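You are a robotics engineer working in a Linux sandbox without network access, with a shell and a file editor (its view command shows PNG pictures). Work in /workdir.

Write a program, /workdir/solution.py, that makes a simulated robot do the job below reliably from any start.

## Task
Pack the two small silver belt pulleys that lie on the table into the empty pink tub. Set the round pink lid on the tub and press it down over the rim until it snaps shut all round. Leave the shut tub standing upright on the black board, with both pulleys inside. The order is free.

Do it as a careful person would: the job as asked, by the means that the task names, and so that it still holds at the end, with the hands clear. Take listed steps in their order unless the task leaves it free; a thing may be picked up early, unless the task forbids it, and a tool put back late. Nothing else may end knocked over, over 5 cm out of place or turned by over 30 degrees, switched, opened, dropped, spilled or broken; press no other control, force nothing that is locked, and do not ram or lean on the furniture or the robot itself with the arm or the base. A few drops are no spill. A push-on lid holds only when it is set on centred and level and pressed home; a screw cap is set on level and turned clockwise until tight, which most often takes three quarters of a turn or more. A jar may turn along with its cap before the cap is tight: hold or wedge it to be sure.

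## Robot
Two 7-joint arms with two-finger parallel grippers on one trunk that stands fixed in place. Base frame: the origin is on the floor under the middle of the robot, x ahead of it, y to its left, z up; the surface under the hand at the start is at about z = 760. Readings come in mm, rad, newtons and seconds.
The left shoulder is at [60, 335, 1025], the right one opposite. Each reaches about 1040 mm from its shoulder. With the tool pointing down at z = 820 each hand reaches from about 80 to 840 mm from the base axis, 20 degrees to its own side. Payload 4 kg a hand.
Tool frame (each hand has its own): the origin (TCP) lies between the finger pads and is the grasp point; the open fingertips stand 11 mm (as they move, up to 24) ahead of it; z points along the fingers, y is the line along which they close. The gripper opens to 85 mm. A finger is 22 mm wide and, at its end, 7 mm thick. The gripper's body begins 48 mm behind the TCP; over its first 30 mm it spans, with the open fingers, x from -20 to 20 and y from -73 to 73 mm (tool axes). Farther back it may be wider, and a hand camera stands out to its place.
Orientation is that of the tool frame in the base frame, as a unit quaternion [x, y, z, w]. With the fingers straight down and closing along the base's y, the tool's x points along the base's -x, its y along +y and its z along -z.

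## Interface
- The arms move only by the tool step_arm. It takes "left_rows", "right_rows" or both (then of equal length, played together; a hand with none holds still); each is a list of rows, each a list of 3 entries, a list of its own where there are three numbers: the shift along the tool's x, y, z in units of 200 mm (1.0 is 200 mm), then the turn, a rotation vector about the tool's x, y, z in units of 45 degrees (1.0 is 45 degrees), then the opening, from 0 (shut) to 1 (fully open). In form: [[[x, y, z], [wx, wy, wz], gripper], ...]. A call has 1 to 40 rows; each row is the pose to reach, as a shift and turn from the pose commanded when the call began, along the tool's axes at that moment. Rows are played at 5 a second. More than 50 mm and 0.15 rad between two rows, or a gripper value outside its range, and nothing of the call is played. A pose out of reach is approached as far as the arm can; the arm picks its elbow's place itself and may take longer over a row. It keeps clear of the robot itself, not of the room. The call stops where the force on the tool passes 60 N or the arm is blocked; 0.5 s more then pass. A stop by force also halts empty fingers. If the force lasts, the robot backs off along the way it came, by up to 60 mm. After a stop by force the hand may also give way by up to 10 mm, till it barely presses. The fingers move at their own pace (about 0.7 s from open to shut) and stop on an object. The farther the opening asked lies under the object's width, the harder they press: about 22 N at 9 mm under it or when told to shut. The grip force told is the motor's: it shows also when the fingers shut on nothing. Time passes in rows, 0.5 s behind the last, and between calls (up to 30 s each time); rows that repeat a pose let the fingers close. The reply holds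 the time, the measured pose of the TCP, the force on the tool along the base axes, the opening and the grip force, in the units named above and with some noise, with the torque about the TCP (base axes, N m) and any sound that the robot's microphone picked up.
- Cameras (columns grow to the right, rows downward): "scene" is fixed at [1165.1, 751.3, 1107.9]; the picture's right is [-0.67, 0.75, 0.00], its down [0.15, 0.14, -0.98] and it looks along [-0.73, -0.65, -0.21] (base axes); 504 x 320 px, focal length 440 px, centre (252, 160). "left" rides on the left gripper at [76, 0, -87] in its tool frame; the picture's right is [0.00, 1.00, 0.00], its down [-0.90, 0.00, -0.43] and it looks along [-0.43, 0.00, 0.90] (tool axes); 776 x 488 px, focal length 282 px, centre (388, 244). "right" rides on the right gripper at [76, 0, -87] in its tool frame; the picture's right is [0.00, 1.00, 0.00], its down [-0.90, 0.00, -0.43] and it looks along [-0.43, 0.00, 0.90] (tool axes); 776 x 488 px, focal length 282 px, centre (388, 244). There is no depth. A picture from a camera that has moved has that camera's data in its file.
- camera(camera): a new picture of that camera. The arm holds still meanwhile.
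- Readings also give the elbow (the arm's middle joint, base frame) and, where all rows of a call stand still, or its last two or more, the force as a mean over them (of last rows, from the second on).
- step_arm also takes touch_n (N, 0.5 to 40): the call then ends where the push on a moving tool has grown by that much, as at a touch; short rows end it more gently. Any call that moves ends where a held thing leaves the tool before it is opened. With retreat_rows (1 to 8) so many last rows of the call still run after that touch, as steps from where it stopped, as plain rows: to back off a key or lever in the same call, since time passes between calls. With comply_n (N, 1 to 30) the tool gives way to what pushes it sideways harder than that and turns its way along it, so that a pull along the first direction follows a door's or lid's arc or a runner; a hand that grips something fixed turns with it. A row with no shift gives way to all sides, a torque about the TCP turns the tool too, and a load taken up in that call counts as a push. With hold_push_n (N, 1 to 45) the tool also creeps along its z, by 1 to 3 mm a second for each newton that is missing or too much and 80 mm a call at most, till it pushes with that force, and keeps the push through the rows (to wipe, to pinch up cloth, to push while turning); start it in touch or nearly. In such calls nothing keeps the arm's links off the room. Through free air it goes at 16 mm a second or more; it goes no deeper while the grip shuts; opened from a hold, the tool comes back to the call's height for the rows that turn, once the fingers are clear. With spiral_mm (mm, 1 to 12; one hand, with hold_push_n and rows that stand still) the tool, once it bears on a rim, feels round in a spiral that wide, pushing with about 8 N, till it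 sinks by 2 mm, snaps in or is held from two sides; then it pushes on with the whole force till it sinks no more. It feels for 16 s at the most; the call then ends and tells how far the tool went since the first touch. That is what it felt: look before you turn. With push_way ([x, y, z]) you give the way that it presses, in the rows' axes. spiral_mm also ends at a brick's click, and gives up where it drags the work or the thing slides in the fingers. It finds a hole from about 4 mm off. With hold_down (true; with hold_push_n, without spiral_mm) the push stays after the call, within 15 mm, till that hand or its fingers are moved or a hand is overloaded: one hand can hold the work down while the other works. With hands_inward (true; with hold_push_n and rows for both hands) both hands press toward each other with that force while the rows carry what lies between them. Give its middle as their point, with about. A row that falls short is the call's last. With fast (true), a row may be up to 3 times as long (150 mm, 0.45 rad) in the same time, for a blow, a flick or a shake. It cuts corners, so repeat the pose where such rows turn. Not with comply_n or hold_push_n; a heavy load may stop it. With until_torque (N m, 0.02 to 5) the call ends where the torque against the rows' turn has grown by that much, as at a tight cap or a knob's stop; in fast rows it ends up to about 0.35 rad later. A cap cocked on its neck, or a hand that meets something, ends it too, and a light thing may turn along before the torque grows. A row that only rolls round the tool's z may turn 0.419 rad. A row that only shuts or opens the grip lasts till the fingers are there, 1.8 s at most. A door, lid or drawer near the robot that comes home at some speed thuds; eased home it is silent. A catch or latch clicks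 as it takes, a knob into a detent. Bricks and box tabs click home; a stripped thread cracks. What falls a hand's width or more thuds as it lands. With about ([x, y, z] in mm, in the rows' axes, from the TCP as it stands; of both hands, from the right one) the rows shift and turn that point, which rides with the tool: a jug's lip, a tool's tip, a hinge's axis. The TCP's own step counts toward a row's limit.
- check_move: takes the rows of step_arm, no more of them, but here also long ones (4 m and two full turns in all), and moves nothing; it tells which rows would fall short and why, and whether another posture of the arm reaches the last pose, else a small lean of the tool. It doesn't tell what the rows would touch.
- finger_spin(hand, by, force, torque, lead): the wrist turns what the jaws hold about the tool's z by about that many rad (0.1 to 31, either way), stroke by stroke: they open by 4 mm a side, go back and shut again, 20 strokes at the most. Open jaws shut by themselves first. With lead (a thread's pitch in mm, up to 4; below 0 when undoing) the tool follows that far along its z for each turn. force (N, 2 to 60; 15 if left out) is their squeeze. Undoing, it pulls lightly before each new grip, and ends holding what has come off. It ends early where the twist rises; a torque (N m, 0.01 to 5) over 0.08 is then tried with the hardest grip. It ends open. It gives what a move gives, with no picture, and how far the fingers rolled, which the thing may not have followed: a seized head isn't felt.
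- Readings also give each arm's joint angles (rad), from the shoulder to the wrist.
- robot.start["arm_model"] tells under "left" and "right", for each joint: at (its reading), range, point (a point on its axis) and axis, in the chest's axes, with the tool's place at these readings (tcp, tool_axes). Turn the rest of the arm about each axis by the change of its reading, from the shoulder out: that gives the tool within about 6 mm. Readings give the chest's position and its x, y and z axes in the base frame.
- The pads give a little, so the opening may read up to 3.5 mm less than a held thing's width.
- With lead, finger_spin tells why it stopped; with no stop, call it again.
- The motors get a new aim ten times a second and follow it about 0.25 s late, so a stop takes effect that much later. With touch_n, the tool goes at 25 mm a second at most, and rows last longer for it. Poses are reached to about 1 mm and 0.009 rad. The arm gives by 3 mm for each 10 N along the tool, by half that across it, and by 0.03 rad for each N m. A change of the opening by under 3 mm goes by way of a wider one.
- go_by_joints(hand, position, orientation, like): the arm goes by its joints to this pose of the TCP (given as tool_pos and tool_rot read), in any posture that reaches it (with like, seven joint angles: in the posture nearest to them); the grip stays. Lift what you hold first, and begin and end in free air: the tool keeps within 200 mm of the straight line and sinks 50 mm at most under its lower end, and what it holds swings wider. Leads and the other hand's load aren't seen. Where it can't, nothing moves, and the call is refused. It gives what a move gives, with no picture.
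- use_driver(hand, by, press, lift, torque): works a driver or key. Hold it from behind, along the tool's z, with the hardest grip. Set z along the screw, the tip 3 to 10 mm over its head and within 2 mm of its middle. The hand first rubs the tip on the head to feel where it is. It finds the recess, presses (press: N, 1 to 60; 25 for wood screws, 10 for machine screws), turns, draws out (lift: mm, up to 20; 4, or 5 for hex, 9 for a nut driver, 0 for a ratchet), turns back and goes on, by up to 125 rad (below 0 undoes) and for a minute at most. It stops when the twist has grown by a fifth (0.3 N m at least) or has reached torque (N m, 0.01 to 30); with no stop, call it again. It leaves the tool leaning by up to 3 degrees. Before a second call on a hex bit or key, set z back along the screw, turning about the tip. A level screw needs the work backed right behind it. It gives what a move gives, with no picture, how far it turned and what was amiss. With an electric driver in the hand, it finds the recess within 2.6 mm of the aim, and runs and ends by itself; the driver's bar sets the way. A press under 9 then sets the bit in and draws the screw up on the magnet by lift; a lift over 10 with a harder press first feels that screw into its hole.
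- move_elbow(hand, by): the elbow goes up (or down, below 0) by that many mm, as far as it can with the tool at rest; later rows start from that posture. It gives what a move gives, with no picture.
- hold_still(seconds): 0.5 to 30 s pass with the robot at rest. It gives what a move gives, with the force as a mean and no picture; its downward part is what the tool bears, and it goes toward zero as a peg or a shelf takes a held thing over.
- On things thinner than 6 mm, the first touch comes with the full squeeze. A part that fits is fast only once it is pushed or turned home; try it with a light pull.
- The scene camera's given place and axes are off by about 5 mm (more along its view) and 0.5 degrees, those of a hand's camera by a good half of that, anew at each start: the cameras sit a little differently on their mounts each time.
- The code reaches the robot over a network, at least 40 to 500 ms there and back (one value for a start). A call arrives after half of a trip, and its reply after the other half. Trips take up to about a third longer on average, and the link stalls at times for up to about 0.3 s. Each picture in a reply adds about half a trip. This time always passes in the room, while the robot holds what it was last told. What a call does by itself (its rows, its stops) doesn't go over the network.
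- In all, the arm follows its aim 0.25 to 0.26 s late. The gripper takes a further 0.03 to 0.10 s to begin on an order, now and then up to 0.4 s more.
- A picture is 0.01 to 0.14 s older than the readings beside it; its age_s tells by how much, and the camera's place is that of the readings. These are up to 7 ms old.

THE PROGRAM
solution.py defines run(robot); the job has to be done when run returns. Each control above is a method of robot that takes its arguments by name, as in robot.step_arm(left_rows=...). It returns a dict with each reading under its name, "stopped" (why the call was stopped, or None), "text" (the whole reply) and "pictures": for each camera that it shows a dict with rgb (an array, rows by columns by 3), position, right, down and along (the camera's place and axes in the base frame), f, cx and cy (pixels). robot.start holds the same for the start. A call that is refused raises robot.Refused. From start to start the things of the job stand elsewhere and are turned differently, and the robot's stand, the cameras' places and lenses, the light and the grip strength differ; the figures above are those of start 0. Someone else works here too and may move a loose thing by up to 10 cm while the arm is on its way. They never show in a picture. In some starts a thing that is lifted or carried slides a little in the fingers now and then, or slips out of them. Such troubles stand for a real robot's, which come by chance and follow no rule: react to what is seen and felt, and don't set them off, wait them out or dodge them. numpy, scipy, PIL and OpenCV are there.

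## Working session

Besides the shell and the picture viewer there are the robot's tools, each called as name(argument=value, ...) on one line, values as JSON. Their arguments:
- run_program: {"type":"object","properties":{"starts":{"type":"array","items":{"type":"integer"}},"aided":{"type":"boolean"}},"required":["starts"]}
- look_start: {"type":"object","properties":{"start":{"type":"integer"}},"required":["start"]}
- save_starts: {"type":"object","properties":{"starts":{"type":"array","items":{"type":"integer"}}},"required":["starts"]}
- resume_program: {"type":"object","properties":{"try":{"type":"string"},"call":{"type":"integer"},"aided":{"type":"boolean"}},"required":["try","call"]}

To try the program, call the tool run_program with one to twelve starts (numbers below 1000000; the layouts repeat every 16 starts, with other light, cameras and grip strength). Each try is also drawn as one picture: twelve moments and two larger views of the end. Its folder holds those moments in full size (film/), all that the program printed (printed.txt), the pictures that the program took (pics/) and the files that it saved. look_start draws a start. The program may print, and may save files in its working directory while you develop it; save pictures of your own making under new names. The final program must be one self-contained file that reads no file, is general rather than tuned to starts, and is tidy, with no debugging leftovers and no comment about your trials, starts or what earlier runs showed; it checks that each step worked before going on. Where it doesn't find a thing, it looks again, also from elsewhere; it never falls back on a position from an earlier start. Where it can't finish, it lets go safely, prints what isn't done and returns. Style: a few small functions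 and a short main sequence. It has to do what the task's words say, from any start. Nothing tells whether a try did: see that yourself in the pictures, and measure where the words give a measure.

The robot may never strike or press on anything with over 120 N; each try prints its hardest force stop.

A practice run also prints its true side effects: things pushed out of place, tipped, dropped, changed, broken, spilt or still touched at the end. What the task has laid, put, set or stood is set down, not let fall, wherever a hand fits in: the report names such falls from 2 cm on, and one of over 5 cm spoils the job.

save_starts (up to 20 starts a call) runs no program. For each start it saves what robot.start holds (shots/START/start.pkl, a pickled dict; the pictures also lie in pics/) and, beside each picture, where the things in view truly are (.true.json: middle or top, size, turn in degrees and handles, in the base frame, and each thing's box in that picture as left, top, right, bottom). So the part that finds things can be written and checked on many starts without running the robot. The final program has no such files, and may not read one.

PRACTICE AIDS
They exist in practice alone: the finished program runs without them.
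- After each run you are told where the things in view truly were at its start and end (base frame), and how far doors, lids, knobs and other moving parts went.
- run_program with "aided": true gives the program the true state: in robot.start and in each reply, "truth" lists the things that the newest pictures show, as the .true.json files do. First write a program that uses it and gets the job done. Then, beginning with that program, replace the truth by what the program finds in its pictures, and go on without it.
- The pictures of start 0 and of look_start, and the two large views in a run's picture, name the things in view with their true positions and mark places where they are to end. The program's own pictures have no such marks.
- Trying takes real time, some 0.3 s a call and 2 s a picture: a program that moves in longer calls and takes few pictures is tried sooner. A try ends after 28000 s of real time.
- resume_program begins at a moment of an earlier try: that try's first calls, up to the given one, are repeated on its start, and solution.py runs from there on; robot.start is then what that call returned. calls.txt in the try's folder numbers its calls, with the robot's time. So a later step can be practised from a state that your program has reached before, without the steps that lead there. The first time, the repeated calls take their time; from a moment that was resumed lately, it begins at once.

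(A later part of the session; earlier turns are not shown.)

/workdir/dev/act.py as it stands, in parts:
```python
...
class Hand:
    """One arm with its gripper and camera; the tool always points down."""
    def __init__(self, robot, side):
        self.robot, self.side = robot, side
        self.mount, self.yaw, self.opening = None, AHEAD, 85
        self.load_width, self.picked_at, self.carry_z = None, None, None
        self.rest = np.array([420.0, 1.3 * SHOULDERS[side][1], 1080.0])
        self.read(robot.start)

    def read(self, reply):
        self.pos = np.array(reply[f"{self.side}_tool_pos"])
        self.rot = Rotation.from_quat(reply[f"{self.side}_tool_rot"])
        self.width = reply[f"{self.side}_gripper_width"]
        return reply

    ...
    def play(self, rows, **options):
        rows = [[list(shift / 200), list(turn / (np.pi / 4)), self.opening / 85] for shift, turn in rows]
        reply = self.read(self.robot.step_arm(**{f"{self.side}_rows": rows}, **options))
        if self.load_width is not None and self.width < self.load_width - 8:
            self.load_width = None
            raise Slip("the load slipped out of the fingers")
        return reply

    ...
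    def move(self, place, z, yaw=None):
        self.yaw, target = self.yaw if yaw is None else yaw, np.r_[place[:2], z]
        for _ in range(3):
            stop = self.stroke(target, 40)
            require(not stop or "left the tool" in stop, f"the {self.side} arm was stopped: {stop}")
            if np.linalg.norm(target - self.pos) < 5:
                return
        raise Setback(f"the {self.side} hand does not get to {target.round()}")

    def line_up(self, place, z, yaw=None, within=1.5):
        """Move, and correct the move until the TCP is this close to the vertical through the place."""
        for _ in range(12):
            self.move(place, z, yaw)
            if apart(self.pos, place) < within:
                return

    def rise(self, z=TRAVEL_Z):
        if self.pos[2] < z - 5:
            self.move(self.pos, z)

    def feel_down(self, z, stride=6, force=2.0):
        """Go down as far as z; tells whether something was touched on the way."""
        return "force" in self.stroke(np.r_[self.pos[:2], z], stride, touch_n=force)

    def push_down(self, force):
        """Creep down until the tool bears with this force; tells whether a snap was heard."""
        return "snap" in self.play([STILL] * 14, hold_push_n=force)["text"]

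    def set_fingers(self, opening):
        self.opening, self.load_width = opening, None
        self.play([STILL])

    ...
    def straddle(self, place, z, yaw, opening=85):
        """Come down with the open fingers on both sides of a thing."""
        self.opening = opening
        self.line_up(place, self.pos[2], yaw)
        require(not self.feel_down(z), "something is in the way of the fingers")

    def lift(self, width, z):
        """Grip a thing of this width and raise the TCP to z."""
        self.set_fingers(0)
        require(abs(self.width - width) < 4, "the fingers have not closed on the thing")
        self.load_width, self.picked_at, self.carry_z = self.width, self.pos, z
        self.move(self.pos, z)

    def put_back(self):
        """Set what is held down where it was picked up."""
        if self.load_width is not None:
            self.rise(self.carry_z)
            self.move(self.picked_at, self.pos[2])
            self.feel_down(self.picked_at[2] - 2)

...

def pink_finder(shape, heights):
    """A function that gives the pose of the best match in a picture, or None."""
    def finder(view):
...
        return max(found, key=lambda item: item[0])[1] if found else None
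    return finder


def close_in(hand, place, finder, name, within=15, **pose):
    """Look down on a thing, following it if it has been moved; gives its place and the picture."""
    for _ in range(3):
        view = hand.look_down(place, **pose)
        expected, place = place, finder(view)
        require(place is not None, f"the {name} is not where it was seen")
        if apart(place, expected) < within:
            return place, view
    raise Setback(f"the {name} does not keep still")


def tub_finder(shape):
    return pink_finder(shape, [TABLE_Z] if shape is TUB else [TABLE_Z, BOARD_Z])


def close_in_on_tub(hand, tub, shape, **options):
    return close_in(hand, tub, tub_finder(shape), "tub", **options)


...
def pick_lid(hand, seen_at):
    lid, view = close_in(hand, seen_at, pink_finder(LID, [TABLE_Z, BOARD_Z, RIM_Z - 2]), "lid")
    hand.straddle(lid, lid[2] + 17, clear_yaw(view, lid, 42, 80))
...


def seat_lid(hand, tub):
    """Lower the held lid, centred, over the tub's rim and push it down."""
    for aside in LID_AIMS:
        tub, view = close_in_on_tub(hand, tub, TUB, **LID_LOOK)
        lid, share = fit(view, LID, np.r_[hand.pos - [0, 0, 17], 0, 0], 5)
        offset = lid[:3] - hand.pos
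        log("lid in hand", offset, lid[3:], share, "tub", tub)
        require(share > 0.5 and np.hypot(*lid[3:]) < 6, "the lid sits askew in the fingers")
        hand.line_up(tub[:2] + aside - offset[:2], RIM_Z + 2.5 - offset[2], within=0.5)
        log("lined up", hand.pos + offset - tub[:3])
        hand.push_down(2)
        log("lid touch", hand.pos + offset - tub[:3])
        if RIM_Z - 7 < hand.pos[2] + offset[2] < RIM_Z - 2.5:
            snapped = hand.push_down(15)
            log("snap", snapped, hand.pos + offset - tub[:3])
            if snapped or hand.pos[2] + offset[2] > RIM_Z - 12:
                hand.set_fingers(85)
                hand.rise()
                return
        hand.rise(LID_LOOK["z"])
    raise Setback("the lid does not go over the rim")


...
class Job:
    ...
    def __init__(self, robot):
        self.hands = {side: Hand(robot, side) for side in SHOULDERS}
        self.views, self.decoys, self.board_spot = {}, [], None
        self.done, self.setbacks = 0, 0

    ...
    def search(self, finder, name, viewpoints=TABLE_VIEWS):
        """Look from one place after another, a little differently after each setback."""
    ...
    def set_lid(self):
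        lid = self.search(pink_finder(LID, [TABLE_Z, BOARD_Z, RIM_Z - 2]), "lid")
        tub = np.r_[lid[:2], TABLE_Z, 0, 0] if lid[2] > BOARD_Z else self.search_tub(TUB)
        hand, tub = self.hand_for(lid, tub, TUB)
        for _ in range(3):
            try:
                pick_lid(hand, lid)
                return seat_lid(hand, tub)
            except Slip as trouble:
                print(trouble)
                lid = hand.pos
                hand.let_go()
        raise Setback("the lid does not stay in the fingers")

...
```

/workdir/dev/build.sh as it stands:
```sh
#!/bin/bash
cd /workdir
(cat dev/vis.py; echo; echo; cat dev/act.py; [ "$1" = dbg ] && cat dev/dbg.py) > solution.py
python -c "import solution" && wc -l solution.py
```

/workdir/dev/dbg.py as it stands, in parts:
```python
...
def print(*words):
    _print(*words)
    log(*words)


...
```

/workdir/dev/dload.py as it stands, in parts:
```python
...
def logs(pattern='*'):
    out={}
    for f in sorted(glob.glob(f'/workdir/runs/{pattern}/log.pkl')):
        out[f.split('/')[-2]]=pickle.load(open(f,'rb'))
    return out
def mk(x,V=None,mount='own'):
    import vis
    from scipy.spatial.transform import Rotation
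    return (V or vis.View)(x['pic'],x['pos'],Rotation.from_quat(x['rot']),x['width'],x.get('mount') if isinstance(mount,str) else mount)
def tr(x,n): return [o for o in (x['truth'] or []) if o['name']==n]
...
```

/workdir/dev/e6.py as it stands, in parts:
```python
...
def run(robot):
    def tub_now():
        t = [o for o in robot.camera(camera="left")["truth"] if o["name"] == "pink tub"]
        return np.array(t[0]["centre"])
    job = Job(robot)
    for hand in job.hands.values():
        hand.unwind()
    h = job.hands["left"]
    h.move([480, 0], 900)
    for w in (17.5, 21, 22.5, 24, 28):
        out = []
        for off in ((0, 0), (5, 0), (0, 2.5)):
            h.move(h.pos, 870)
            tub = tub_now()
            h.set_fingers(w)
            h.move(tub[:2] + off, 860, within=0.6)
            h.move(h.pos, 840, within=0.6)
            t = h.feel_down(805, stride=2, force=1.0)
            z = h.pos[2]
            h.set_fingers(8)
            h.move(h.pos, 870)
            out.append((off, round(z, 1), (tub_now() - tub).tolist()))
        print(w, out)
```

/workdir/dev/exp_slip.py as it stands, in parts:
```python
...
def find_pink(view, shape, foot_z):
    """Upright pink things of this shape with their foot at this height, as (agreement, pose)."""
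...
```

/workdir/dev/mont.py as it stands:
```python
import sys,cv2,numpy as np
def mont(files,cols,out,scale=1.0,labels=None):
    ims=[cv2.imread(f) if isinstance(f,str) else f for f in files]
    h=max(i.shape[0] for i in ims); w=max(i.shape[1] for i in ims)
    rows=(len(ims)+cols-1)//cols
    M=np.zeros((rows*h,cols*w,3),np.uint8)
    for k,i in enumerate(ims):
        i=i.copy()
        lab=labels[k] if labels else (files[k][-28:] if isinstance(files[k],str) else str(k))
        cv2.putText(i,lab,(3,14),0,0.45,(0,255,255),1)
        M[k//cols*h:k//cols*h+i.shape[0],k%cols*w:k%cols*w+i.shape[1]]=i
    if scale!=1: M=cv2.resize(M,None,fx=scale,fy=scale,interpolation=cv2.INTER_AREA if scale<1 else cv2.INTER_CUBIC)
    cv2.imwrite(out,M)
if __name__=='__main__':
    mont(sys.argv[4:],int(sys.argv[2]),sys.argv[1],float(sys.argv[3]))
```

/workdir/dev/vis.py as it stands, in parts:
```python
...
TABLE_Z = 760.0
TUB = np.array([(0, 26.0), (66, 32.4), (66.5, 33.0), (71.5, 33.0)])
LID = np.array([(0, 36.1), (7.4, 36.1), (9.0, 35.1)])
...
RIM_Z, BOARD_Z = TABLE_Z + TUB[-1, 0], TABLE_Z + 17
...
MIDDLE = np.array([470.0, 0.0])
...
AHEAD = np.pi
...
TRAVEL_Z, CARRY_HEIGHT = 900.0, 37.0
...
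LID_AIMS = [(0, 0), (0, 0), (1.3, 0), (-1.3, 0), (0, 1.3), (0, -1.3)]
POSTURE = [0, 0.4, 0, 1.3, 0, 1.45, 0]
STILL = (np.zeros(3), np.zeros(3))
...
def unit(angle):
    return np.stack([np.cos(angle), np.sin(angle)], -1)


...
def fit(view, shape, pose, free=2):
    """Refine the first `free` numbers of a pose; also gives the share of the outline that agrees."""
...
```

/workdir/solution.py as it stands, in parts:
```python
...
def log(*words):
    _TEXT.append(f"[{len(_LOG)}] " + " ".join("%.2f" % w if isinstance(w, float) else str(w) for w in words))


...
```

```bash
cd /workdir && python - <<'E'
import sys,re; sys.path.insert(0,'dev')
from dload import *; from vis import *
rows=[]
for k,L in logs('0[12]*').items():
    if k<'016': continue
    txt=open(f'runs/{k}/dbg.txt').read(); seen=set()
    for m in re.finditer(r'\[(\d+)\] lid touch \[(.*?)\]',txt):
        x=L[int(m[1])-1]; d=np.array(m[2].split(),float); l=tr(x,'pink tub lid')[0]; t=tr(x,'pink tub')[0]
        key=[q for q in l if 'turn' in q or 'yaw' in q][0]
        r=(int(l[key]-t[key])%90,int(l[key])%90,x['width'],d[2]<69,k[4:])
        if r[0] not in seen or r[3]: rows.append(r); seen.add(r[0])
for r in sorted(rows): print(r[0],r[1],r[2],'OK' if r[3] else '--',r[4], end=' | ')
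E
grep -n "camera" runs/025_start22/calls.txt | sed -n '21,24p'
```

```text
0 9 73.7 OK start22 | 2 0 74.3 OK start29 | 13 0 74.3 OK start19 | 15 0 74.4 OK start18 | 17 0 74.2 OK start23 | 17 0 74.5 OK start26 | 25 0 73.9 OK start1 | 57 0 74.4 OK start30 | 65 82 74.3 OK start31 | 66 81 73.4 OK start20 | 69 81 73.1 OK start22 | 77 89 74.4 -- start22 | 78 0 74.4 -- start22 | 82 0 74.3 OK start12 | 85 0 74.5 -- start25 | 86 0 74.5 -- start25 | 86 89 74.4 OK start25 | 87 0 74.4 -- start25 | 73:73 129.8 s camera
75:75 135.6 s camera
81:81 150.2 s camera
87:87 158.8 s camera
```

```bash
cd /workdir && (cat dev/vis.py; echo; cat dev/act.py; cat <<'E'
np.set_printoptions(precision=1, suppress=True)
def run(robot):
    h = Hand(robot, "right"); h.opening = 0; h.mount = np.array([1.5, -1.7, -6.1, -2.3, -1.1, 0.7])
    tub = np.array([468, 57, 760, 0, 0.])
    for mode, aside in [("wiggle", (0, 0)), ("wiggle", (1.5, 0)), ("wiggle", (0, 1.5)), ("wiggle", (-1.5, -1.5)), ("twist", (0, 0)), ("twist", (0, 0)), ("spiral", (1.5, 0)), ("spiral", (0, 1.5))]:
        tub, view = close_in_on_tub(h, tub, TUB, **LID_LOOK)
        lid, share = fit(view, LID, np.r_[h.pos - [0, 0, 17], 0, 0], 5)
        offset = lid[:3] - h.pos
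        h.line_up(tub[:2] + aside - offset[:2], RIM_Z + 2.5 - offset[2], within=0.5)
        h.push_down(2)
        a = h.pos + offset - tub[:3]; stop = ""
        if a[2] > 69:
            if mode == "spiral":
                stop = h.play([STILL] * 10, hold_push_n=3, spiral_mm=3)["stopped"]
            else:
                t = np.linspace(0, 1, 33)[1:]
                rows = [(np.r_[(mode == "wiggle") * 2.0 * np.sin(np.pi * u) * unit(8 * np.pi * u), 0], np.array([0, 0, 0.2 * np.sin(2 * np.pi * u)])) for u in t]
                stop = h.play(rows, hold_push_n=2)["stopped"]
        print(mode, "tub", tub[:2], "lid", offset, lid[3:], "touch", a, "->", h.pos + offset - tub[:3], (stop or "")[:80])
        h.rise(LID_LOOK["z"])
E
) > solution.py
```

```text
(no output)
```

resume_program(try="runs/025_start22", call=75)

```text
start 22: the program crashed; ended at 147 s after 13 calls; force stops 1, the hardest at 62 N; side effects: pink tub is still touched; picture: runs/026_start22/film.png
truly, at the start (base frame, mm): belt pulley middle [546.0, 117.0, 768.0], turned -112.0 degrees; pink tub middle [467.0, 55.0, 796.0], turned 101.0 degrees; belt pulley middle [379.0, -120.0, 768.0], turned 115.0 degrees; black board middle [784.0, 223.0, 768.0], turned -92.0 degrees; pink tub lid middle [480.0, -190.0, 765.0], turned -90.0 degrees; eraser middle [650.0, -220.0, 766.0], turned -110.0 degrees; marker pen middle [660.0, -350.0, 769.0], turned -78.0 degrees; yellow sticky flag middle [724.0, -18.0, 760.0], turned 138.0 degrees; small screwdriver middle [763.0, -94.0, 767.0], turned -53.0 degrees; sticky note pad middle [810.0, -140.0, 769.0], turned -70.0 degrees; driver bit middle [829.0, -99.0, 763.0], turned -88.0 degrees; sponge middle [670.0, -520.0, 776.0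]; yellow sticky flag middle [685.0, 248.0, 777.0], turned 85.0 degrees
truly, at the end (base frame, mm): belt pulley middle [508.0, 57.0, 773.0], turned -90.0 degrees; pink tub middle [496.0, 58.0, 796.0], turned 101.0 degrees; belt pulley middle [491.0, 58.0, 772.0], turned 113.0 degrees; black board middle [784.0, 223.0, 768.0], turned -92.0 degrees; pink tub lid middle [480.0, -190.0, 765.0], turned -90.0 degrees; yellow sticky flag middle [724.0, -18.0, 760.0], turned 138.0 degrees; yellow sticky flag middle [685.0, 248.0, 777.0], turned 85.0 degrees; yellow sticky flag middle [749.0, 231.0, 779.0], turned 178.0 degrees; eraser middle [650.0, -220.0, 766.0], turned -110.0 degrees; small screwdriver middle [763.0, -94.0, 767.0], turned -53.0 degrees; driver bit middle [829.0, -99.0, 763.0], turned -88.0 degrees; sticky note pad middle [810.0, -140.0, 769.0], turned -70.0 degrees; white block middle [785.0, 456.0, 883.0]; yellow pencil middle [863.0, -126.0, 764.0], turned -92.0 degrees; cardboard box lid middle [811.0, 454.0, 874.0], turned to -0.0 degrees (shut 0.0, open 150.0)
truly, parts that move: cardboard box lid turns from 0 (shut) to 150 (open) degrees: -0 at the start, -0 to -0 on the way, -0 at the end; control box power switch turns from -9 (shut) to 9 (open) degrees: 9 at the start, 9 to 9 on the way, 9 at the end
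Traceback (most recent call last):
  File "solution.py", line 712, in run
    h.line_up(tub[:2] + aside - offset[:2], RIM_Z + 2.5 - offset[2], within=0.5)
    ~~~~~~~~~^^^^^^^^^^^^^^^^^^^^^^^^^^^^^^^^^^^^^^^^^^^^^^^^^^^^^^^^^^^^^^^^^^^
  File "solution.py", line 379, in line_up
    self.move(place, z, yaw)
    ~~~~~~~~~^^^^^^^^^^^^^^^
  File "solution.py", line 371, in move
    require(not stop or "left the tool" in stop, f"the {self.side} arm was stopped: {stop}")
    ~~~~~~~^^^^^^^^^^^^^^^^^^^^^^^^^^^^^^^^^^^^^^^^^^^^^^^^^^^^^^^^^^^^^^^^^^^^^^^^^^^^^^^^^
  File "solution.py", line 318, in require
    raise kind(trouble)
<run_path>.Setback: the right arm was stopped: stopped in row 1 (right hand): the force on the tool passed its limit at 62 N (the readings are from after the stop); the commanded pose is now the measured one
```

resume_program(try="runs/025_start22", call=81)

```text
start 22: the program crashed; ended at 217 s after 41 calls; force stops 0; side effects: pink tub/cap is still touched; picture: runs/027_start22/film.png
truly, at the start (base frame, mm): belt pulley middle [546.0, 117.0, 768.0], turned -112.0 degrees; pink tub middle [467.0, 55.0, 796.0], turned 101.0 degrees; belt pulley middle [379.0, -120.0, 768.0], turned 115.0 degrees; black board middle [784.0, 223.0, 768.0], turned -92.0 degrees; pink tub lid middle [480.0, -190.0, 765.0], turned -90.0 degrees; eraser middle [650.0, -220.0, 766.0], turned -110.0 degrees; marker pen middle [660.0, -350.0, 769.0], turned -78.0 degrees; yellow sticky flag middle [724.0, -18.0, 760.0], turned 138.0 degrees; small screwdriver middle [763.0, -94.0, 767.0], turned -53.0 degrees; sticky note pad middle [810.0, -140.0, 769.0], turned -70.0 degrees; driver bit middle [829.0, -99.0, 763.0], turned -88.0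 degrees; sponge middle [670.0, -520.0, 776.0]; yellow sticky flag middle [685.0, 248.0, 777.0], turned 85.0 degrees
truly, at the end (base frame, mm): belt pulley middle [499.0, 51.0, 775.0], turned -83.0 degrees; pink tub middle [487.0, 49.0, 799.0], turned 111.0 degrees; belt pulley middle [483.0, 46.0, 774.0], turned 122.0 degrees; black board middle [784.0, 223.0, 768.0], turned -92.0 degrees; pink tub lid middle [471.0, 35.0, 835.0], turned -69.0 degrees; yellow sticky flag middle [724.0, -18.0, 760.0], turned 138.0 degrees; yellow sticky flag middle [685.0, 248.0, 777.0], turned 85.0 degrees; yellow sticky flag middle [749.0, 231.0, 779.0], turned 178.0 degrees; eraser middle [650.0, -220.0, 766.0], turned -110.0 degrees; small screwdriver middle [763.0, -94.0, 767.0], turned -53.0 degrees; driver bit middle [829.0, -99.0, 763.0], turned -88.0 degrees; sticky note pad middle [810.0, -140.0, 769.0], turned -70.0 degrees; white block middle [785.0, 456.0, 883.0]; yellow pencil middle [863.0, -126.0, 764.0], turned -92.0 degrees; cardboard box lid middle [811.0, 454.0, 874.0], turned to -0.0 degrees (shut 0.0, open 150.0)
truly, parts that move: cardboard box lid turns from 0 (shut) to 150 (open) degrees: -0 at the start, -0 to -0 on the way, -0 at the end
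wiggle tub [467.4  56.1] lid [ -0.5  -0.4 -20.4] [-1.2 -0.7] touch [-0.1 -0.1 67. ] -> [-0.1 -0.1 67. ] 
wiggle tub [467.1  56.1] lid [ -0.6   0.1 -20.8] [-1.3 -0.2] touch [ 0.8  0.5 71.2] -> [ 1.2  0.4 66.7] 
wiggle tub [468.3  55.5] lid [ -1.1   0.4 -20.5] [-0.7  1.5] touch [-0.2  1.2 71.3] -> [ 0.1  1.5 67.1] 
wiggle tub [468.5  56.7] lid [ -1.1   0.5 -20.8] [-0.9  0.7] touch [-1.4 -1.5 71.1] -> [-1.  -1.6 66.8] 
Traceback (most recent call last):
  File "solution.py", line 712, in run
    h.line_up(tub[:2] + aside - offset[:2], RIM_Z + 2.5 - offset[2], within=0.5)
    ~~~~~~~~~^^^^^^^^^^^^^^^^^^^^^^^^^^^^^^^^^^^^^^^^^^^^^^^^^^^^^^^^^^^^^^^^^^^
  File "solution.py", line 379, in line_up
    self.move(place, z, yaw)
    ~~~~~~~~~^^^^^^^^^^^^^^^
  File "solution.py", line 374, in move
    raise Setback(f"the {self.side} hand does not get to {target.round()}")
<run_path>.Setback: the right hand does not get to [468.  54. 855.]
```

```bash
cd /workdir && ls runs/027_start22/pics runs/027_start22/film | tr '\n' ' '; tail -8 runs/027_start22/calls.txt; python - <<'E'
import sys,glob,cv2; sys.path.insert(0,'dev')
from mont import mont
F=sorted(glob.glob('runs/027_start22/pics/*right.png'))[-2:]+sorted(glob.glob('runs/027_start22/film/*'))[-3:]
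ims=[cv2.resize(cv2.imread(f),(504,320)) for f in F]
mont(ims,3,'dev/m1.png',0.9,[f.split('/')[-1] for f in F])
E
```

```text
runs/027_start22/film: 00_133s.png 01_143s.png 02_143s.png 03_151s.png 04_160s.png 05_170s.png 06_170s.png 07_180s.png 08_196s.png 09_210s.png 10_210s.png 11_217s.png  runs/027_start22/pics: 104_right.json 104_right.png 106_right.json 106_right.png 124_right.json 124_right.png 133_right.json 133_right.png 141_right.json 141_right.png 148_right.json 148_right.png 115 203.3 s step_arm
116 210.4 s step_arm
117 211.3 s step_arm
118 212.3 s step_arm
119 212.5 s camera
120 214.8 s step_arm
121 216.2 s step_arm
122 217.0 s step_arm
```

View /workdir/dev/m1.png

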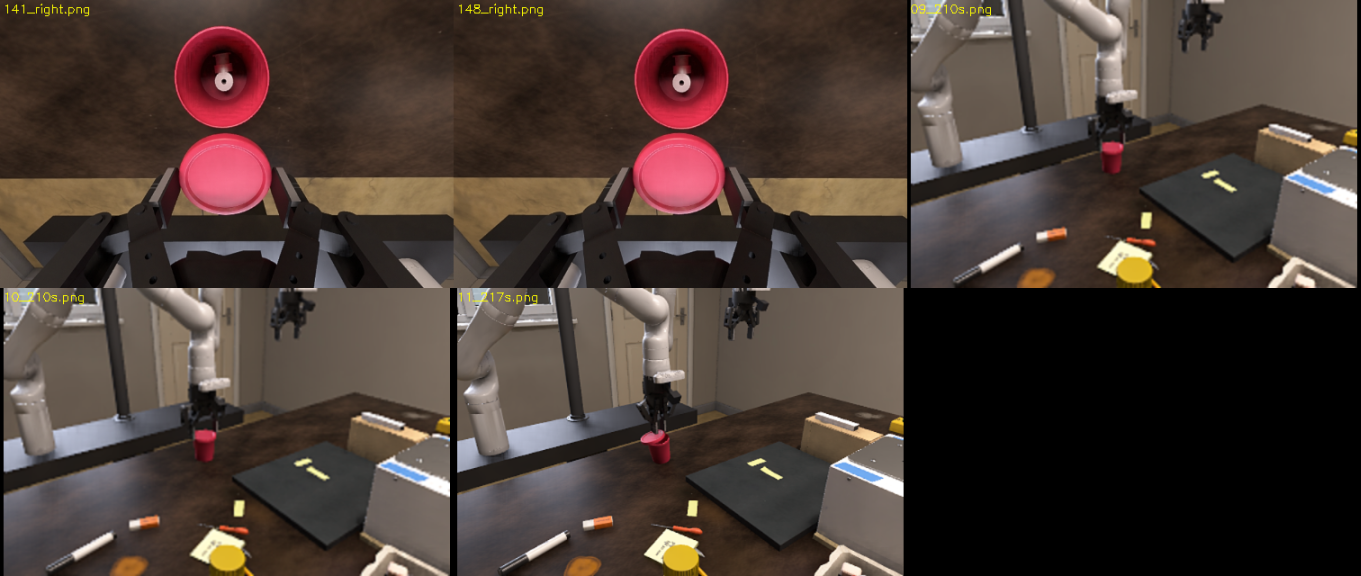

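```bash
cd /workdir && python - <<'E'
s=open('dev/act.py').read()
s=s.replace('''    def set_fingers(self, opening):''','''    def wiggle(self):
        """Bear down lightly while circling by up to 2 mm and twisting to and fro."""
        phases = np.linspace(0, np.pi, 33)[1:]
        self.play([(np.r_[2 * np.sin(p) * unit(8 * p), 0], np.array([0, 0, 0.2 * np.sin(2 * p)])) for p in phases],
                  hold_push_n=2)

    def set_fingers(self, opening):''')
s=s.replace("    for aside in LID_AIMS:\n","    for _ in range(3):\n").replace("tub[:2] + aside - offset[:2]","tub[:2] - offset[:2]")
s=s.replace(", within=0.5)",", within=0.6)")
s=s.replace('''        if RIM_Z - 7 < hand.pos[2]''','''        if hand.pos[2] + offset[2] > RIM_Z - 2.5:
            hand.wiggle()
            log("wiggled", hand.pos + offset - tub[:3])
        if RIM_Z - 7 < hand.pos[2]''')
open('dev/act.py','w').write(s)
s=open('dev/vis.py').read()
s=s.replace("\nLID_AIMS = [(0, 0), (0, 0), (1.3, 0), (-1.3, 0), (0, 1.3), (0, -1.3)]","")
open('dev/vis.py','w').write(s)
E
(cat dev/vis.py; echo; cat dev/act.py; cat <<'E'
import pickle
np.set_printoptions(precision=1, suppress=True)
def run(robot):
    h = Hand(robot, "right"); h.opening = 0; h.mount = np.array([1.5, -1.7, -6.1, -2.3, -1.1, 0.7]); data = []
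    def snap():
        r = robot.camera(camera="right"); data.append(dict(tag="askew", side="right", pic=r["pictures"]["right"], pos=h.pos, rot=h.rot.as_quat(), width=h.width, truth=r["truth"], mount=h.mount))
        return {o["name"]: o for o in r["truth"]}
    for dx in (-20, -8, -28, -14, -36, -45, -3, -24, -55, -32):
        T = snap(); tub, lid = T["pink tub"]["centre"], np.array(T["pink tub lid"]["centre"])
        off = lid - h.pos
        h.move(np.array(tub[:2]) - off[:2] + [dx, 2], RIM_Z + 4.5 + 2.5 + 12 * -dx / 68 - off[2])
        h.set_fingers(85); h.rise(); h.move(np.array(tub[:2]) - [75, 0], 900)
        T = snap(); tub, lid = T["pink tub"], T["pink tub lid"]
        print(dx, np.array(lid["centre"]) - tub["centre"], lid.get("tilt"), tub.get("tilt"))
        if lid.get("tilt", 0) > 60: break
        h.straddle(lid["centre"], lid["centre"][2] + 12.5, AHEAD); h.set_fingers(0); h.move(h.pos, 865)
        h.move([450, -170], 865); h.feel_down(774); h.set_fingers(85); h.move(h.pos, 780)
        c = snap()["pink tub lid"]["centre"]; h.move(c, 777); h.set_fingers(0); h.move(c, 865); h.move(np.array(tub["centre"][:2]) - [68, 0], 864)
        pickle.dump(data, open("log.pkl", "wb"))
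    pickle.dump(data, open("log.pkl", "wb"))
E
) > solution.py
```

```text
(no output)
```

resume_program(try="runs/025_start22", call=81, aided=true)

```text
start 22: the program ran to its end; ended at 205 s after 44 calls; force stops 0; side effects: none; picture: runs/028_start22/film.png
truly, at the start (base frame, mm): belt pulley middle [546.0, 117.0, 768.0], turned -112.0 degrees; pink tub middle [467.0, 55.0, 796.0], turned 101.0 degrees; belt pulley middle [379.0, -120.0, 768.0], turned 115.0 degrees; black board middle [784.0, 223.0, 768.0], turned -92.0 degrees; pink tub lid middle [480.0, -190.0, 765.0], turned -90.0 degrees; eraser middle [650.0, -220.0, 766.0], turned -110.0 degrees; marker pen middle [660.0, -350.0, 769.0], turned -78.0 degrees; yellow sticky flag middle [724.0, -18.0, 760.0], turned 138.0 degrees; small screwdriver middle [763.0, -94.0, 767.0], turned -53.0 degrees; sticky note pad middle [810.0, -140.0, 769.0], turned -70.0 degrees; driver bit middle [829.0, -99.0, 763.0], turned -88.0 degrees; sponge middle [670.0, -520.0, 776.0]; yellow sticky flag middle [685.0, 248.0, 777.0], turned 85.0 degrees
truly, at the end (base frame, mm): belt pulley middle [480.0, 56.0, 772.0], turned -90.0 degrees; pink tub middle [467.0, 57.0, 796.0], turned 101.0 degrees; belt pulley middle [463.0, 57.0, 772.0], turned 113.0 degrees; black board middle [784.0, 223.0, 768.0], turned -92.0 degrees; pink tub lid middle [366.0, 58.0, 765.0], turned -79.0 degrees; yellow sticky flag middle [724.0, -18.0, 760.0], turned 138.0 degrees; yellow sticky flag middle [685.0, 248.0, 777.0], turned 85.0 degrees; eraser middle [650.0, -220.0, 766.0], turned -110.0 degrees; yellow sticky flag middle [749.0, 231.0, 779.0], turned 178.0 degrees; white block middle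 [785.0, 456.0, 883.0]; small screwdriver middle [763.0, -94.0, 767.0], turned -53.0 degrees; cardboard box lid middle [811.0, 454.0, 874.0], turned to -0.0 degrees (shut 0.0, open 150.0)
truly, parts that move: cardboard box lid turns from 0 (shut) to 150 (open) degrees: -0 at the start, -0 to -0 on the way, -0 at the end
-20 [-23.   1.  37.] 15 0
-8 [-8.  2. 39.] 10 0
-28 [-101.    1.  -31.] 180 0
```

```bash
cd /workdir && python - <<'E'
import sys; sys.path.insert(0,'dev')
from dload import *; from vis import *; from mont import mont
np.set_printoptions(precision=1,suppress=True,linewidth=200)
L=logs('028*')['028_start22']; ims=[]
for x in L:
    l=tr(x,'pink tub lid')[0]
    if x['pos'][2]<890: continue
    v=mk(x); print(l['centre'],l['tilt'],[(z,round(a,2),p[:2]) for z in (760,777,RIM_Z-2) for a,p in find_pink(v,LID,z)],'tub',[(round(a,2),p[:2]) for a,p in find_pink(v,TUB,760)])
    for d in ((0,0),(6,3),(-8,0)):
        print('    ',*fit(v,LID,np.r_[np.array(l['centre'][:2])+d,RIM_Z-2 if l['centre'][2]>800 else 760,0,0],5))
    ims.append(x['pic']['rgb'][0:340,250:530,::-1].copy())
x=logs('025*')['025_start22'][21]; ims.append(x['pic']['rgb'][0:340,250:530,::-1].copy())
mont(ims,4,'dev/m1.png',1.1,['']*4)
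E
```

```text
[444.0, 57.0, 833.0] 15 [(np.float64(829.5), np.float64(0.87), array([448.2,  57.3]))] tub []
     [445.7  57.4 829.2  -0.8 -26. ] 0.9416666666666667
     [445.7  57.4 829.2  -0.9 -26.1] 0.9416666666666667
     [445.7  57.4 829.3  -0.9 -26.2] 0.9416666666666667
[459.0, 59.0, 835.0] 10 [(np.float64(829.5), np.float64(0.9), array([460.6,  59. ]))] tub []
     [462.6  58.9 835.8 -24.4  17.5] 1.0
     [462.3  58.1 835.7  29.6   1. ] 0.9916666666666667
     [460.2  59.1 830.8  -3.9 -14.9] 0.9416666666666667
[366.0, 58.0, 765.0] 180 [(760, np.float64(1.0), array([365.6,  58.6]))] tub [(np.float64(1.0), array([467.8,  57.6]))]
     [366.5  58.5 762.2  -1.9  -4.1] 1.0
     [366.5  58.5 762.1  -1.7  -4.1] 1.0
     [366.5  58.5 762.2  -1.8  -3.9] 1.0
```

View /workdir/dev/m1.png

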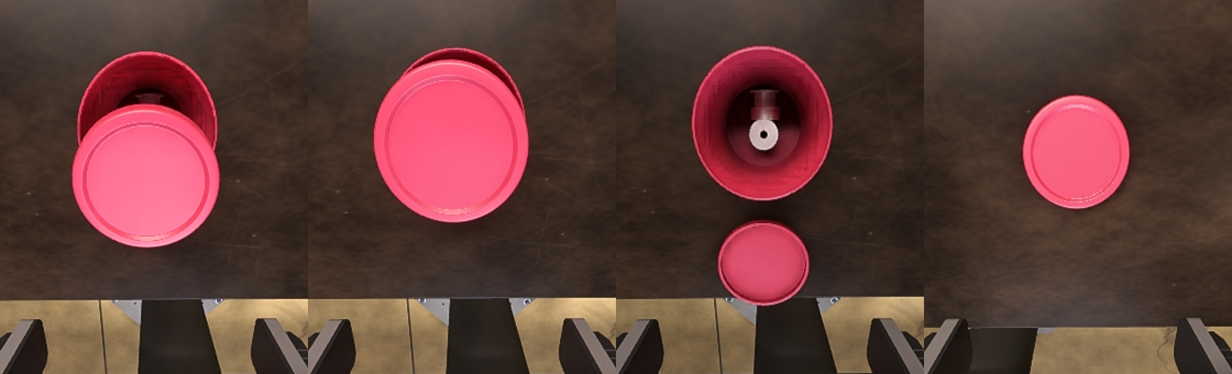

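```bash
cd /workdir && python - <<'E'
s=open('dev/act.py').read()
s=s.replace("self.load_width, self.picked_at, self.carry_z = None, None, None","self.load_width, self.load_home, self.carry_z = None, None, None")
s=s.replace("self.load_width, self.picked_at, self.carry_z = self.width","self.load_width, self.load_home, self.carry_z = self.width")
s=s.replace('''            self.move(self.picked_at, self.pos[2])
            self.feel_down(self.picked_at[2] - 2)''','''            self.move(self.load_home, self.pos[2])
            self.feel_down(TABLE_Z + 10)''')
s=s.replace('''    lid, view = close_in(hand, seen_at, pink_finder(LID, [TABLE_Z, BOARD_Z, RIM_Z - 2]), "lid")''','''    lid, view = close_in(hand, seen_at, find_lid, "lid")''')
s=s.replace('''    hand.lift(73.5, LID_LOOK["z"])
''','''    hand.lift(73.5, LID_LOOK["z"])
    return lid
''')
s=s.replace('''self.search(pink_finder(LID, [TABLE_Z, BOARD_Z, RIM_Z - 2]), "lid")''','''self.search(find_lid, "lid")''')
old=s[s.index("def pink_finder("):s.index("def close_in(")]
new='''def best_pink(view, shape, heights):
    """The pose of the best match in a picture, or None."""
    found = [item for z in heights for item in find_pink(view, shape, z) if item[0] > 0.62]
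    return max(found, key=lambda item: item[0])[1] if found else None


def find_lid(view):
    return best_pink(view, LID, [TABLE_Z, BOARD_Z, RIM_Z - 2])


def tub_finder(shape):
    return lambda view: best_pink(view, shape, [TABLE_Z] if shape is TUB else [TABLE_Z, BOARD_Z])


'''
s=s.replace(old,new)
s=s.replace('''def tub_finder(shape):
    return pink_finder(shape, [TABLE_Z] if shape is TUB else [TABLE_Z, BOARD_Z])


''','')
s=s.replace('''                pick_lid(hand, lid)
''','''                lid = pick_lid(hand, lid)
                hand.load_home = self.lid_home = self.lid_home if lid[2] > BOARD_Z else lid
''')
s=s.replace("        self.views, self.decoys, self.board_spot = {}, [], None\n","        self.views, self.decoys, self.board_spot, self.lid_home = {}, [], None, MIDDLE\n")
s=s.replace("RIM_Z + 2.5 - offset[2]","RIM_Z + 3.5 - offset[2]")
open('dev/act.py','w').write(s)
s=open('dev/vis.py').read()
s=s.replace('LID_LOOK = {"z": RIM_Z + 32, "offset": 68}','LID_LOOK = {"z": RIM_Z + 38, "offset": 73}')
open('dev/vis.py','w').write(s)
E
cat > dev/sum.sh <<'E'
#!/bin/bash
for d in /workdir/runs/$1*; do echo -n "${d##*start}: "; grep -E "lid touch|wiggled|arrived|set down|change|in tub" $d/dbg.txt | sed -E 's/^\[[0-9]+\] //; s/in tub True \[ *[0-9.]+ +[-0-9.]+ +([0-9.]+) *\]/T\1/; s/change /c/; s/lid touch/L/; s/arrived \[ *[0-9.]+ +[-0-9.]+ +/A[/; s/set down True/S/; s/ +/ /g' | tr '\n' ' '; echo; done
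E
chmod +x dev/sum.sh; dev/build.sh dbg
```

```text
770 solution.py
```

run_program(starts=[25], aided=true)

```text
start 25: the program ran to its end; ended at 243 s after 140 calls; force stops 0; side effects: none; picture: runs/029_start25/film.png
truly, at the start (base frame, mm): belt pulley middle [620.0, 66.0, 768.0], turned 146.0 degrees; pink tub middle [467.0, 50.0, 796.0], turned -175.0 degrees; belt pulley middle [620.0, 7.0, 768.0], turned 124.0 degrees; black board middle [834.0, 223.0, 768.0], turned -92.0 degrees; pink tub lid middle [530.0, -190.0, 765.0], turned -90.0 degrees; eraser middle [700.0, -220.0, 766.0], turned -110.0 degrees
truly, at the end (base frame, mm): pink tub middle [733.0, 156.0, 813.0], turned -175.0 degrees; black board middle [834.0, 223.0, 768.0], turned -92.0 degrees
truly, parts that move: cardboard box lid turns from 0 (shut) to 150 (open) degrees: -0 at the start, -0 to -0 on the way, -0 at the end
```

run_program(starts=[32,33,36,37,39,40,43,44,46,47], aided=true)

```text
start 32: the program ran to its end; ended at 283 s after 148 calls; force stops 0; side effects: none; picture: runs/030_start32/film.png
truly, at the start (base frame, mm): belt pulley middle [361.0, 9.0, 768.0], turned 162.0 degrees; pink tub middle [486.0, -5.0, 796.0], turned -159.0 degrees; belt pulley middle [366.0, 298.0, 768.0], turned -169.0 degrees; black board middle [784.0, 223.0, 768.0], turned -92.0 degrees; pink tub lid middle [480.0, -190.0, 765.0], turned -90.0 degrees; eraser middle [650.0, -220.0, 766.0], turned -110.0 degrees; yellow sticky flag middle [685.0, 248.0, 777.0], turned 85.0 degrees; yellow sticky flag middle [724.0, -18.0, 760.0], turned 138.0 degrees
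truly, at the end (base frame, mm): pink tub middle [727.0, 156.0, 813.0], turned -156.0 degrees; black board middle [784.0, 223.0, 768.0], turned -92.0 degrees; sponge middle [670.0, -520.0, 776.0]; marker pen middle [660.0, -350.0, 769.0], turned -78.0 degrees; white block middle [785.0, 456.0, 883.0]; flux remover bottle middle [680.0, -680.0, 872.0], turned 110.0 degrees; cardboard box lid middle [811.0, 454.0, 874.0], turned to -0.0 degrees (shut 0.0, open 150.0); eraser middle [650.0, -220.0, 766.0], turned -110.0 degrees; yellow sticky flag middle [685.0, 248.0, 777.0], turned 85.0 degrees
truly, parts that move: cardboard box lid turns from 0 (shut) to 150 (open) degrees: -0 at the start, -0 to -0 on the way, -0 at the end
pack_pulley: the fingers have not closed on the thing

start 33: the program ran to its end; ended at 250 s after 133 calls; force stops 0; side effects: none; picture: runs/030_start33/film.png
truly, at the start (base frame, mm): belt pulley middle [513.0, 331.0, 768.0], turned 113.0 degrees; pink tub middle [562.0, 65.0, 796.0], turned -114.0 degrees; belt pulley middle [535.0, 221.0, 768.0], turned 17.0 degrees; black board middle [784.0, 173.0, 768.0], turned -92.0 degrees; pink tub lid middle [480.0, -240.0, 765.0], turned -90.0 degrees; eraser middle [650.0, -270.0, 766.0], turned -110.0 degrees
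truly, at the end (base frame, mm): pink tub middle [720.0, 109.0, 813.0], turned -113.0 degrees; black board middle [784.0, 173.0, 768.0], turned -92.0 degrees; marker pen middle [660.0, -400.0, 769.0], turned -78.0 degrees; white block middle [785.0, 406.0, 883.0]; sponge middle [670.0, -570.0, 776.0]; eraser middle [650.0, -270.0, 766.0], turned -110.0 degrees; cardboard box lid middle [811.0, 404.0, 874.0], turned to -0.0 degrees (shut 0.0, open 150.0); flux remover bottle trigger middle [690.0, -759.0, 940.0], turned to -0.0 degrees (shut 0.0, open 20.0)
truly, parts that move: cardboard box lid turns from 0 (shut) to 150 (open) degrees: -0 at the start, -0 to -0 on the way, -0 at the end; flux remover bottle trigger turns from 0 (shut) to 20 (open) degrees: -0 at the start, -0 to -0 on the way, -0 at the end

start 36: the program ran to its end; ended at 284 s after 138 calls; force stops 0; side effects: none; picture: runs/030_start36/film.png
truly, at the start (base frame, mm): belt pulley middle [489.0, 76.0, 768.0], turned -46.0 degrees; pink tub middle [416.0, -25.0, 796.0], turned 104.0 degrees; belt pulley middle [534.0, 290.0, 768.0], turned 175.0 degrees; black board middle [785.0, 225.0, 768.0], turned 178.0 degrees; pink tub lid middle [530.0, -190.0, 765.0], turned -90.0 degrees
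truly, at the end (base frame, mm): pink tub middle [722.0, 226.0, 813.0], turned 105.0 degrees; black board middle [785.0, 225.0, 768.0], turned 178.0 degrees; pink tub lid middle [722.0, 226.0, 848.0], turned -90.0 degrees; marker pen middle [710.0, -350.0, 769.0], turned -78.0 degrees; sponge middle [720.0, -520.0, 776.0]; flux remover bottle trigger middle [740.0, -709.0, 940.0], turned to -0.0 degrees (shut 0.0, open 20.0)
truly, parts that move: flux remover bottle trigger turns from 0 (shut) to 20 (open) degrees: -0 at the start, -0 to -0 on the way, -0 at the end; cardboard box lid turns from 0 (shut) to 150 (open) degrees: -0 at the start, -0 to -0 on the way, -0 at the end

start 37: the program ran to its end; ended at 264 s after 145 calls; force stops 0; side effects: none; picture: runs/030_start37/film.png
truly, at the start (base frame, mm): belt pulley middle [410.0, 244.0, 768.0], turned -27.0 degrees; pink tub middle [486.0, -103.0, 796.0], turned -3.0 degrees; belt pulley middle [332.0, 196.0, 768.0], turned -91.0 degrees; black board middle [660.0, 217.0, 768.0], turned 9.0 degrees; pink tub lid middle [430.0, -190.0, 765.0], turned -90.0 degrees; eraser middle [600.0, -220.0, 766.0], turned -110.0 degrees; yellow sticky flag middle [661.0, 181.0, 779.0], turned -81.0 degrees; yellow sticky flag middle [655.0, 115.0, 777.0], turned -174.0 degrees; yellow sticky flag middle [674.0, -18.0, 760.0], turned 138.0 degrees; marker pen middle [610.0, -350.0, 769.0], turned -78.0 degrees
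truly, at the end (base frame, mm): pink tub middle [636.0, 275.0, 813.0], turned -5.0 degrees; black board middle [660.0, 217.0, 768.0], turned 9.0 degrees; pink tub lid middle [636.0, 275.0, 848.0], turned -93.0 degrees; sponge middle [620.0, -520.0, 776.0]; white block middle [735.0, 456.0, 883.0]; marker pen middle [610.0, -350.0, 769.0], turned -78.0 degrees; flux remover bottle middle [630.0, -680.0, 872.0], turned 110.0 degrees; cardboard box lid middle [761.0, 454.0, 874.0], turned to -0.0 degrees (shut 0.0, open 150.0); eraser middle [600.0, -220.0, 766.0], turned -110.0 degrees; cardboard box middle [757.0, 455.0, 816.0], turned -93.0 degrees
truly, parts that move: cardboard box lid turns from 0 (shut) to 150 (open) degrees: -0 at the start, -0 to -0 on the way, -0 at the end
stand_on_board: the tub does not hang straight in the fingers

start 39: the program ran to its end; ended at 297 s after 166 calls; force stops 0; side effects: none; picture: runs/030_start39/film.png
truly, at the start (base frame, mm): belt pulley middle [601.0, 36.0, 768.0], turned -129.0 degrees; pink tub middle [591.0, -31.0, 796.0], turned 75.0 degrees; belt pulley middle [447.0, 297.0, 768.0], turned -60.0 degrees; black board middle [834.0, 224.0, 768.0], turned -92.0 degrees; pink tub lid middle [530.0, -190.0, 765.0], turned -90.0 degrees; eraser middle [700.0, -220.0, 766.0], turned -110.0 degrees; marker pen middle [710.0, -350.0, 769.0], turned -78.0 degrees
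truly, at the end (base frame, mm): pink tub middle [735.0, 160.0, 813.0], turned 76.0 degrees; black board middle [834.0, 224.0, 768.0], turned -92.0 degrees; marker pen middle [710.0, -350.0, 769.0], turned -78.0 degrees
truly, parts that move: cardboard box lid turns from 0 (shut) to 150 (open) degrees: -0 at the start, -0 to -0 on the way, -0 at the end
pack_pulley: the fingers have not closed on the thing
stand_on_board: the tub does not hang straight in the fingers

start 40: the program ran to its end; ended at 497 s after 258 calls; force stops 0; side effects: none; picture: runs/030_start40/film.png
truly, at the start (base frame, mm): belt pulley middle [434.0, 186.0, 768.0], turned 148.0 degrees; pink tub middle [590.0, 142.0, 796.0], turned 135.0 degrees; belt pulley middle [578.0, 305.0, 768.0], turned 151.0 degrees; black board middle [834.0, 274.0, 768.0], turned -92.0 degrees; pink tub lid middle [530.0, -140.0, 765.0], turned -90.0 degrees; yellow sticky flag middle [735.0, 298.0, 777.0], turned 85.0 degrees
truly, at the end (base frame, mm): belt pulley middle [586.0, 140.0, 772.0], turned 159.0 degrees; pink tub middle [591.0, 138.0, 796.0], turned 131.0 degrees; black board middle [834.0, 274.0, 768.0], turned -92.0 degrees; sponge middle [720.0, -470.0, 776.0]; flux remover bottle middle [730.0, -630.0, 872.0], turned 110.0 degrees; pink tub lid middle [530.0, -140.0, 765.0], turned -90.0 degrees; marker pen middle [710.0, -300.0, 769.0], turned -78.0 degrees
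truly, parts that move: cardboard box lid turns from 0 (shut) to 150 (open) degrees: -0 at the start, -0 to -0 on the way, -0 at the end
set_lid: the tub does not hang straight in the fingers
set_lid: the tub does not hang straight in the fingers
set_lid: the tub does not hang straight in the fingers
set_lid: the tub does not hang straight in the fingers
set_lid: the tub does not hang straight in the fingers
set_lid: the tub does not hang straight in the fingers
set_lid: the tub does not hang straight in the fingers
set_lid: the tub does not hang straight in the fingers
set_lid: the tub does not hang straight in the fingers
set_lid: the tub does not hang straight in the fingers
set_lid: the tub does not hang straight in the fingers
set_lid: the tub does not hang straight in the fingers
NOT done: lid set on
NOT done: lid pressed home
NOT done: tub stood on the board

start 43: the program ran to its end; ended at 296 s after 153 calls; force stops 0; side effects: none; picture: runs/030_start43/film.png
truly, at the start (base frame, mm): belt pulley middle [421.0, 167.0, 768.0], turned -39.0 degrees; pink tub middle [616.0, -319.0, 796.0], turned -179.0 degrees; belt pulley middle [463.0, 281.0, 768.0], turned 0.0 degrees; black board middle [776.0, 156.0, 768.0], turned -91.0 degrees; pink tub lid middle [530.0, -240.0, 765.0], turned -90.0 degrees; yellow sticky flag middle [677.0, 178.0, 777.0], turned 86.0 degrees; yellow sticky flag middle [741.0, 163.0, 779.0], turned 179.0 degrees
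truly, at the end (base frame, mm): pink tub middle [712.0, 87.0, 813.0], turned 178.0 degrees; black board middle [776.0, 156.0, 768.0], turned -91.0 degrees
truly, parts that move: cardboard box lid turns from 0 (shut) to 150 (open) degrees: -0 at the start, -0 to -0 on the way, -0 at the end

start 44: the program ran to its end; ended at 326 s after 199 calls; force stops 0; side effects: none; picture: runs/030_start44/film.png
truly, at the start (base frame, mm): belt pulley middle [494.0, 206.0, 768.0], turned -68.0 degrees; pink tub middle [618.0, -206.0, 796.0], turned -178.0 degrees; belt pulley middle [640.0, -84.0, 768.0], turned -136.0 degrees; black board middle [834.0, 223.0, 768.0], turned -92.0 degrees; pink tub lid middle [530.0, -190.0, 765.0], turned -90.0 degrees; yellow sticky flag middle [735.0, 248.0, 777.0], turned 85.0 degrees; eraser middle [700.0, -220.0, 766.0], turned -110.0 degrees
truly, at the end (base frame, mm): pink tub middle [731.0, 161.0, 813.0], turned -176.0 degrees; black board middle [834.0, 223.0, 768.0], turned -92.0 degrees; marker pen middle [710.0, -350.0, 769.0], turned -78.0 degrees
truly, parts that move: flux remover bottle trigger turns from 0 (shut) to 20 (open) degrees: -0 at the start, -0 to -0 on the way, -0 at the end; cardboard box lid turns from 0 (shut) to 150 (open) degrees: -0 at the start, -0 to -0 on the way, -0 at the end
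  SLIP right [641.7 -83.8 884.4] -> [ 557.6 -206.7  884.9] 0.1
the load slipped out of the fingers
pack_pulley: the pulley is not in the tub
  SLIP right [ 610.8 -130.1  792.6] -> [ 611.8 -130.5  886.8] 3.4
the load slipped out of the fingers
pack_pulley: the pulley is not in the tub
pack_pulley: the tub does not hang straight in the fingers

start 46: the program ran to its end; ended at 256 s after 153 calls; force stops 0; side effects: none; picture: runs/030_start46/film.png
truly, at the start (base frame, mm): belt pulley middle [457.0, 431.0, 768.0], turned -158.0 degrees; pink tub middle [460.0, -45.0, 796.0], turned -57.0 degrees; belt pulley middle [603.0, -28.0, 768.0], turned 43.0 degrees; black board middle [834.0, 223.0, 768.0], turned -92.0 degrees; pink tub lid middle [530.0, -190.0, 765.0], turned -90.0 degrees; eraser middle [700.0, -220.0, 766.0], turned -110.0 degrees
truly, at the end (base frame, mm): pink tub middle [732.0, 157.0, 813.0], turned -59.0 degrees; black board middle [834.0, 223.0, 768.0], turned -92.0 degrees; marker pen middle [710.0, -350.0, 769.0], turned -78.0 degrees; sponge middle [720.0, -520.0, 776.0]
truly, parts that move: cardboard box lid turns from 0 (shut) to 150 (open) degrees: -0 at the start, -0 to -0 on the way, -0 at the end
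pack_pulley: the pictures of the tub do not agree

start 47: the program ran to its end; ended at 215 s after 129 calls; force stops 0; side effects: none; picture: runs/030_start47/film.png
truly, at the start (base frame, mm): belt pulley middle [505.0, -95.0, 768.0], turned 73.0 degrees; pink tub middle [557.0, 4.0, 796.0], turned -75.0 degrees; belt pulley middle [428.0, 229.0, 768.0], turned 170.0 degrees; black board middle [784.0, 174.0, 768.0], turned -92.0 degrees; yellow sticky flag middle [685.0, 198.0, 777.0], turned 85.0 degrees; pink tub lid middle [480.0, -240.0, 765.0], turned -90.0 degrees; white block middle [785.0, 406.0, 883.0]; yellow sticky flag middle [749.0, 181.0, 779.0], turned 178.0 degrees; cardboard box lid middle [811.0, 405.0, 874.0], turned to -0.0 degrees (shut 0.0, open 150.0); cardboard box middle [807.0, 405.0, 816.0], turned -93.0 degrees; eraser middle [650.0, -270.0, 766.0], turned -110.0 degrees
truly, at the end (base frame, mm): pink tub middle [723.0, 109.0, 813.0], turned -79.0 degrees; black board middle [784.0, 174.0, 768.0], turned -92.0 degrees; white block middle [785.0, 406.0, 883.0]; eraser middle [650.0, -270.0, 766.0], turned -110.0 degrees; cardboard box lid middle [811.0, 405.0, 874.0], turned to -0.0 degrees (shut 0.0, open 150.0)
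truly, parts that move: cardboard box lid turns from 0 (shut) to 150 (open) degrees: -0 at the start, -0 to -0 on the way, -0 at the end; control box power switch turns from -9 (shut) to 9 (open) degrees: 9 at the start, 9 to 9 on the way, 9 at the end
```

```bash
cd /workdir && dev/sum.sh 029; dev/sum.sh 030
```

```text
25: T815.5 c649 T816. c500 L [ 0.7 -0.2 67.4] A[793.9 0.5 0.4] 0.91 S 777.60 
32: T815.5 c846 T815.6 c476 L [-0.1 0.4 66.8] A[794.6 -0.5 0.4] 0.94 S 777.60 
33: T815.6 c448 T815.5 c463 L [ 0.1 -0.3 67.5] A[795.2 0.7 1.2] 0.93 S 777.60 
36: T815.4 c1225 T816.2 c374 L [ 0.4 -0.2 67. ] A[793.1 0.3 0.9] 0.91 S 778.30 
37: T815.4 c542 T815.6 c306 L [-0.5 0. 67.9] A[793.2 -0.3 -0.2] 0.83 S 778.00 
39: T815.8 c577 T815.9 c444 L [ 0.5 0.4 67.6] A[793.8 0. -0.4] 0.92 S 777.70 
40: T815.5 c585 T815.6 c664 
43: A[792.6 0.2 0.3] 0.83 S 761.00 T815.5 c1256 T815.8 c327 L [ 0.3 0.4 69.9] wiggled [ 0.7 0.8 65.7] A[792.1 -0.6 0. ] 0.92 S 777.50 
44: c8 c0 T815.4 c567 A[794.7 0.7 0.8] 0.88 S 760.40 T816.4 c531 L [ 0.5 0.2 66.5] A[798.4 -0.5 0.8] 0.96 S 777.30 
46: T815.5 c941 T815.1 c263 L [ 0.2 0.1 66.6] A[792. -0.2 0.6] 0.96 S 777.10 
47: T815.9 c499 T815.4 c472 L [ 0.1 -0.1 66.8] A[796.5 -0. 0.3] 0.92 S 777.80 
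```

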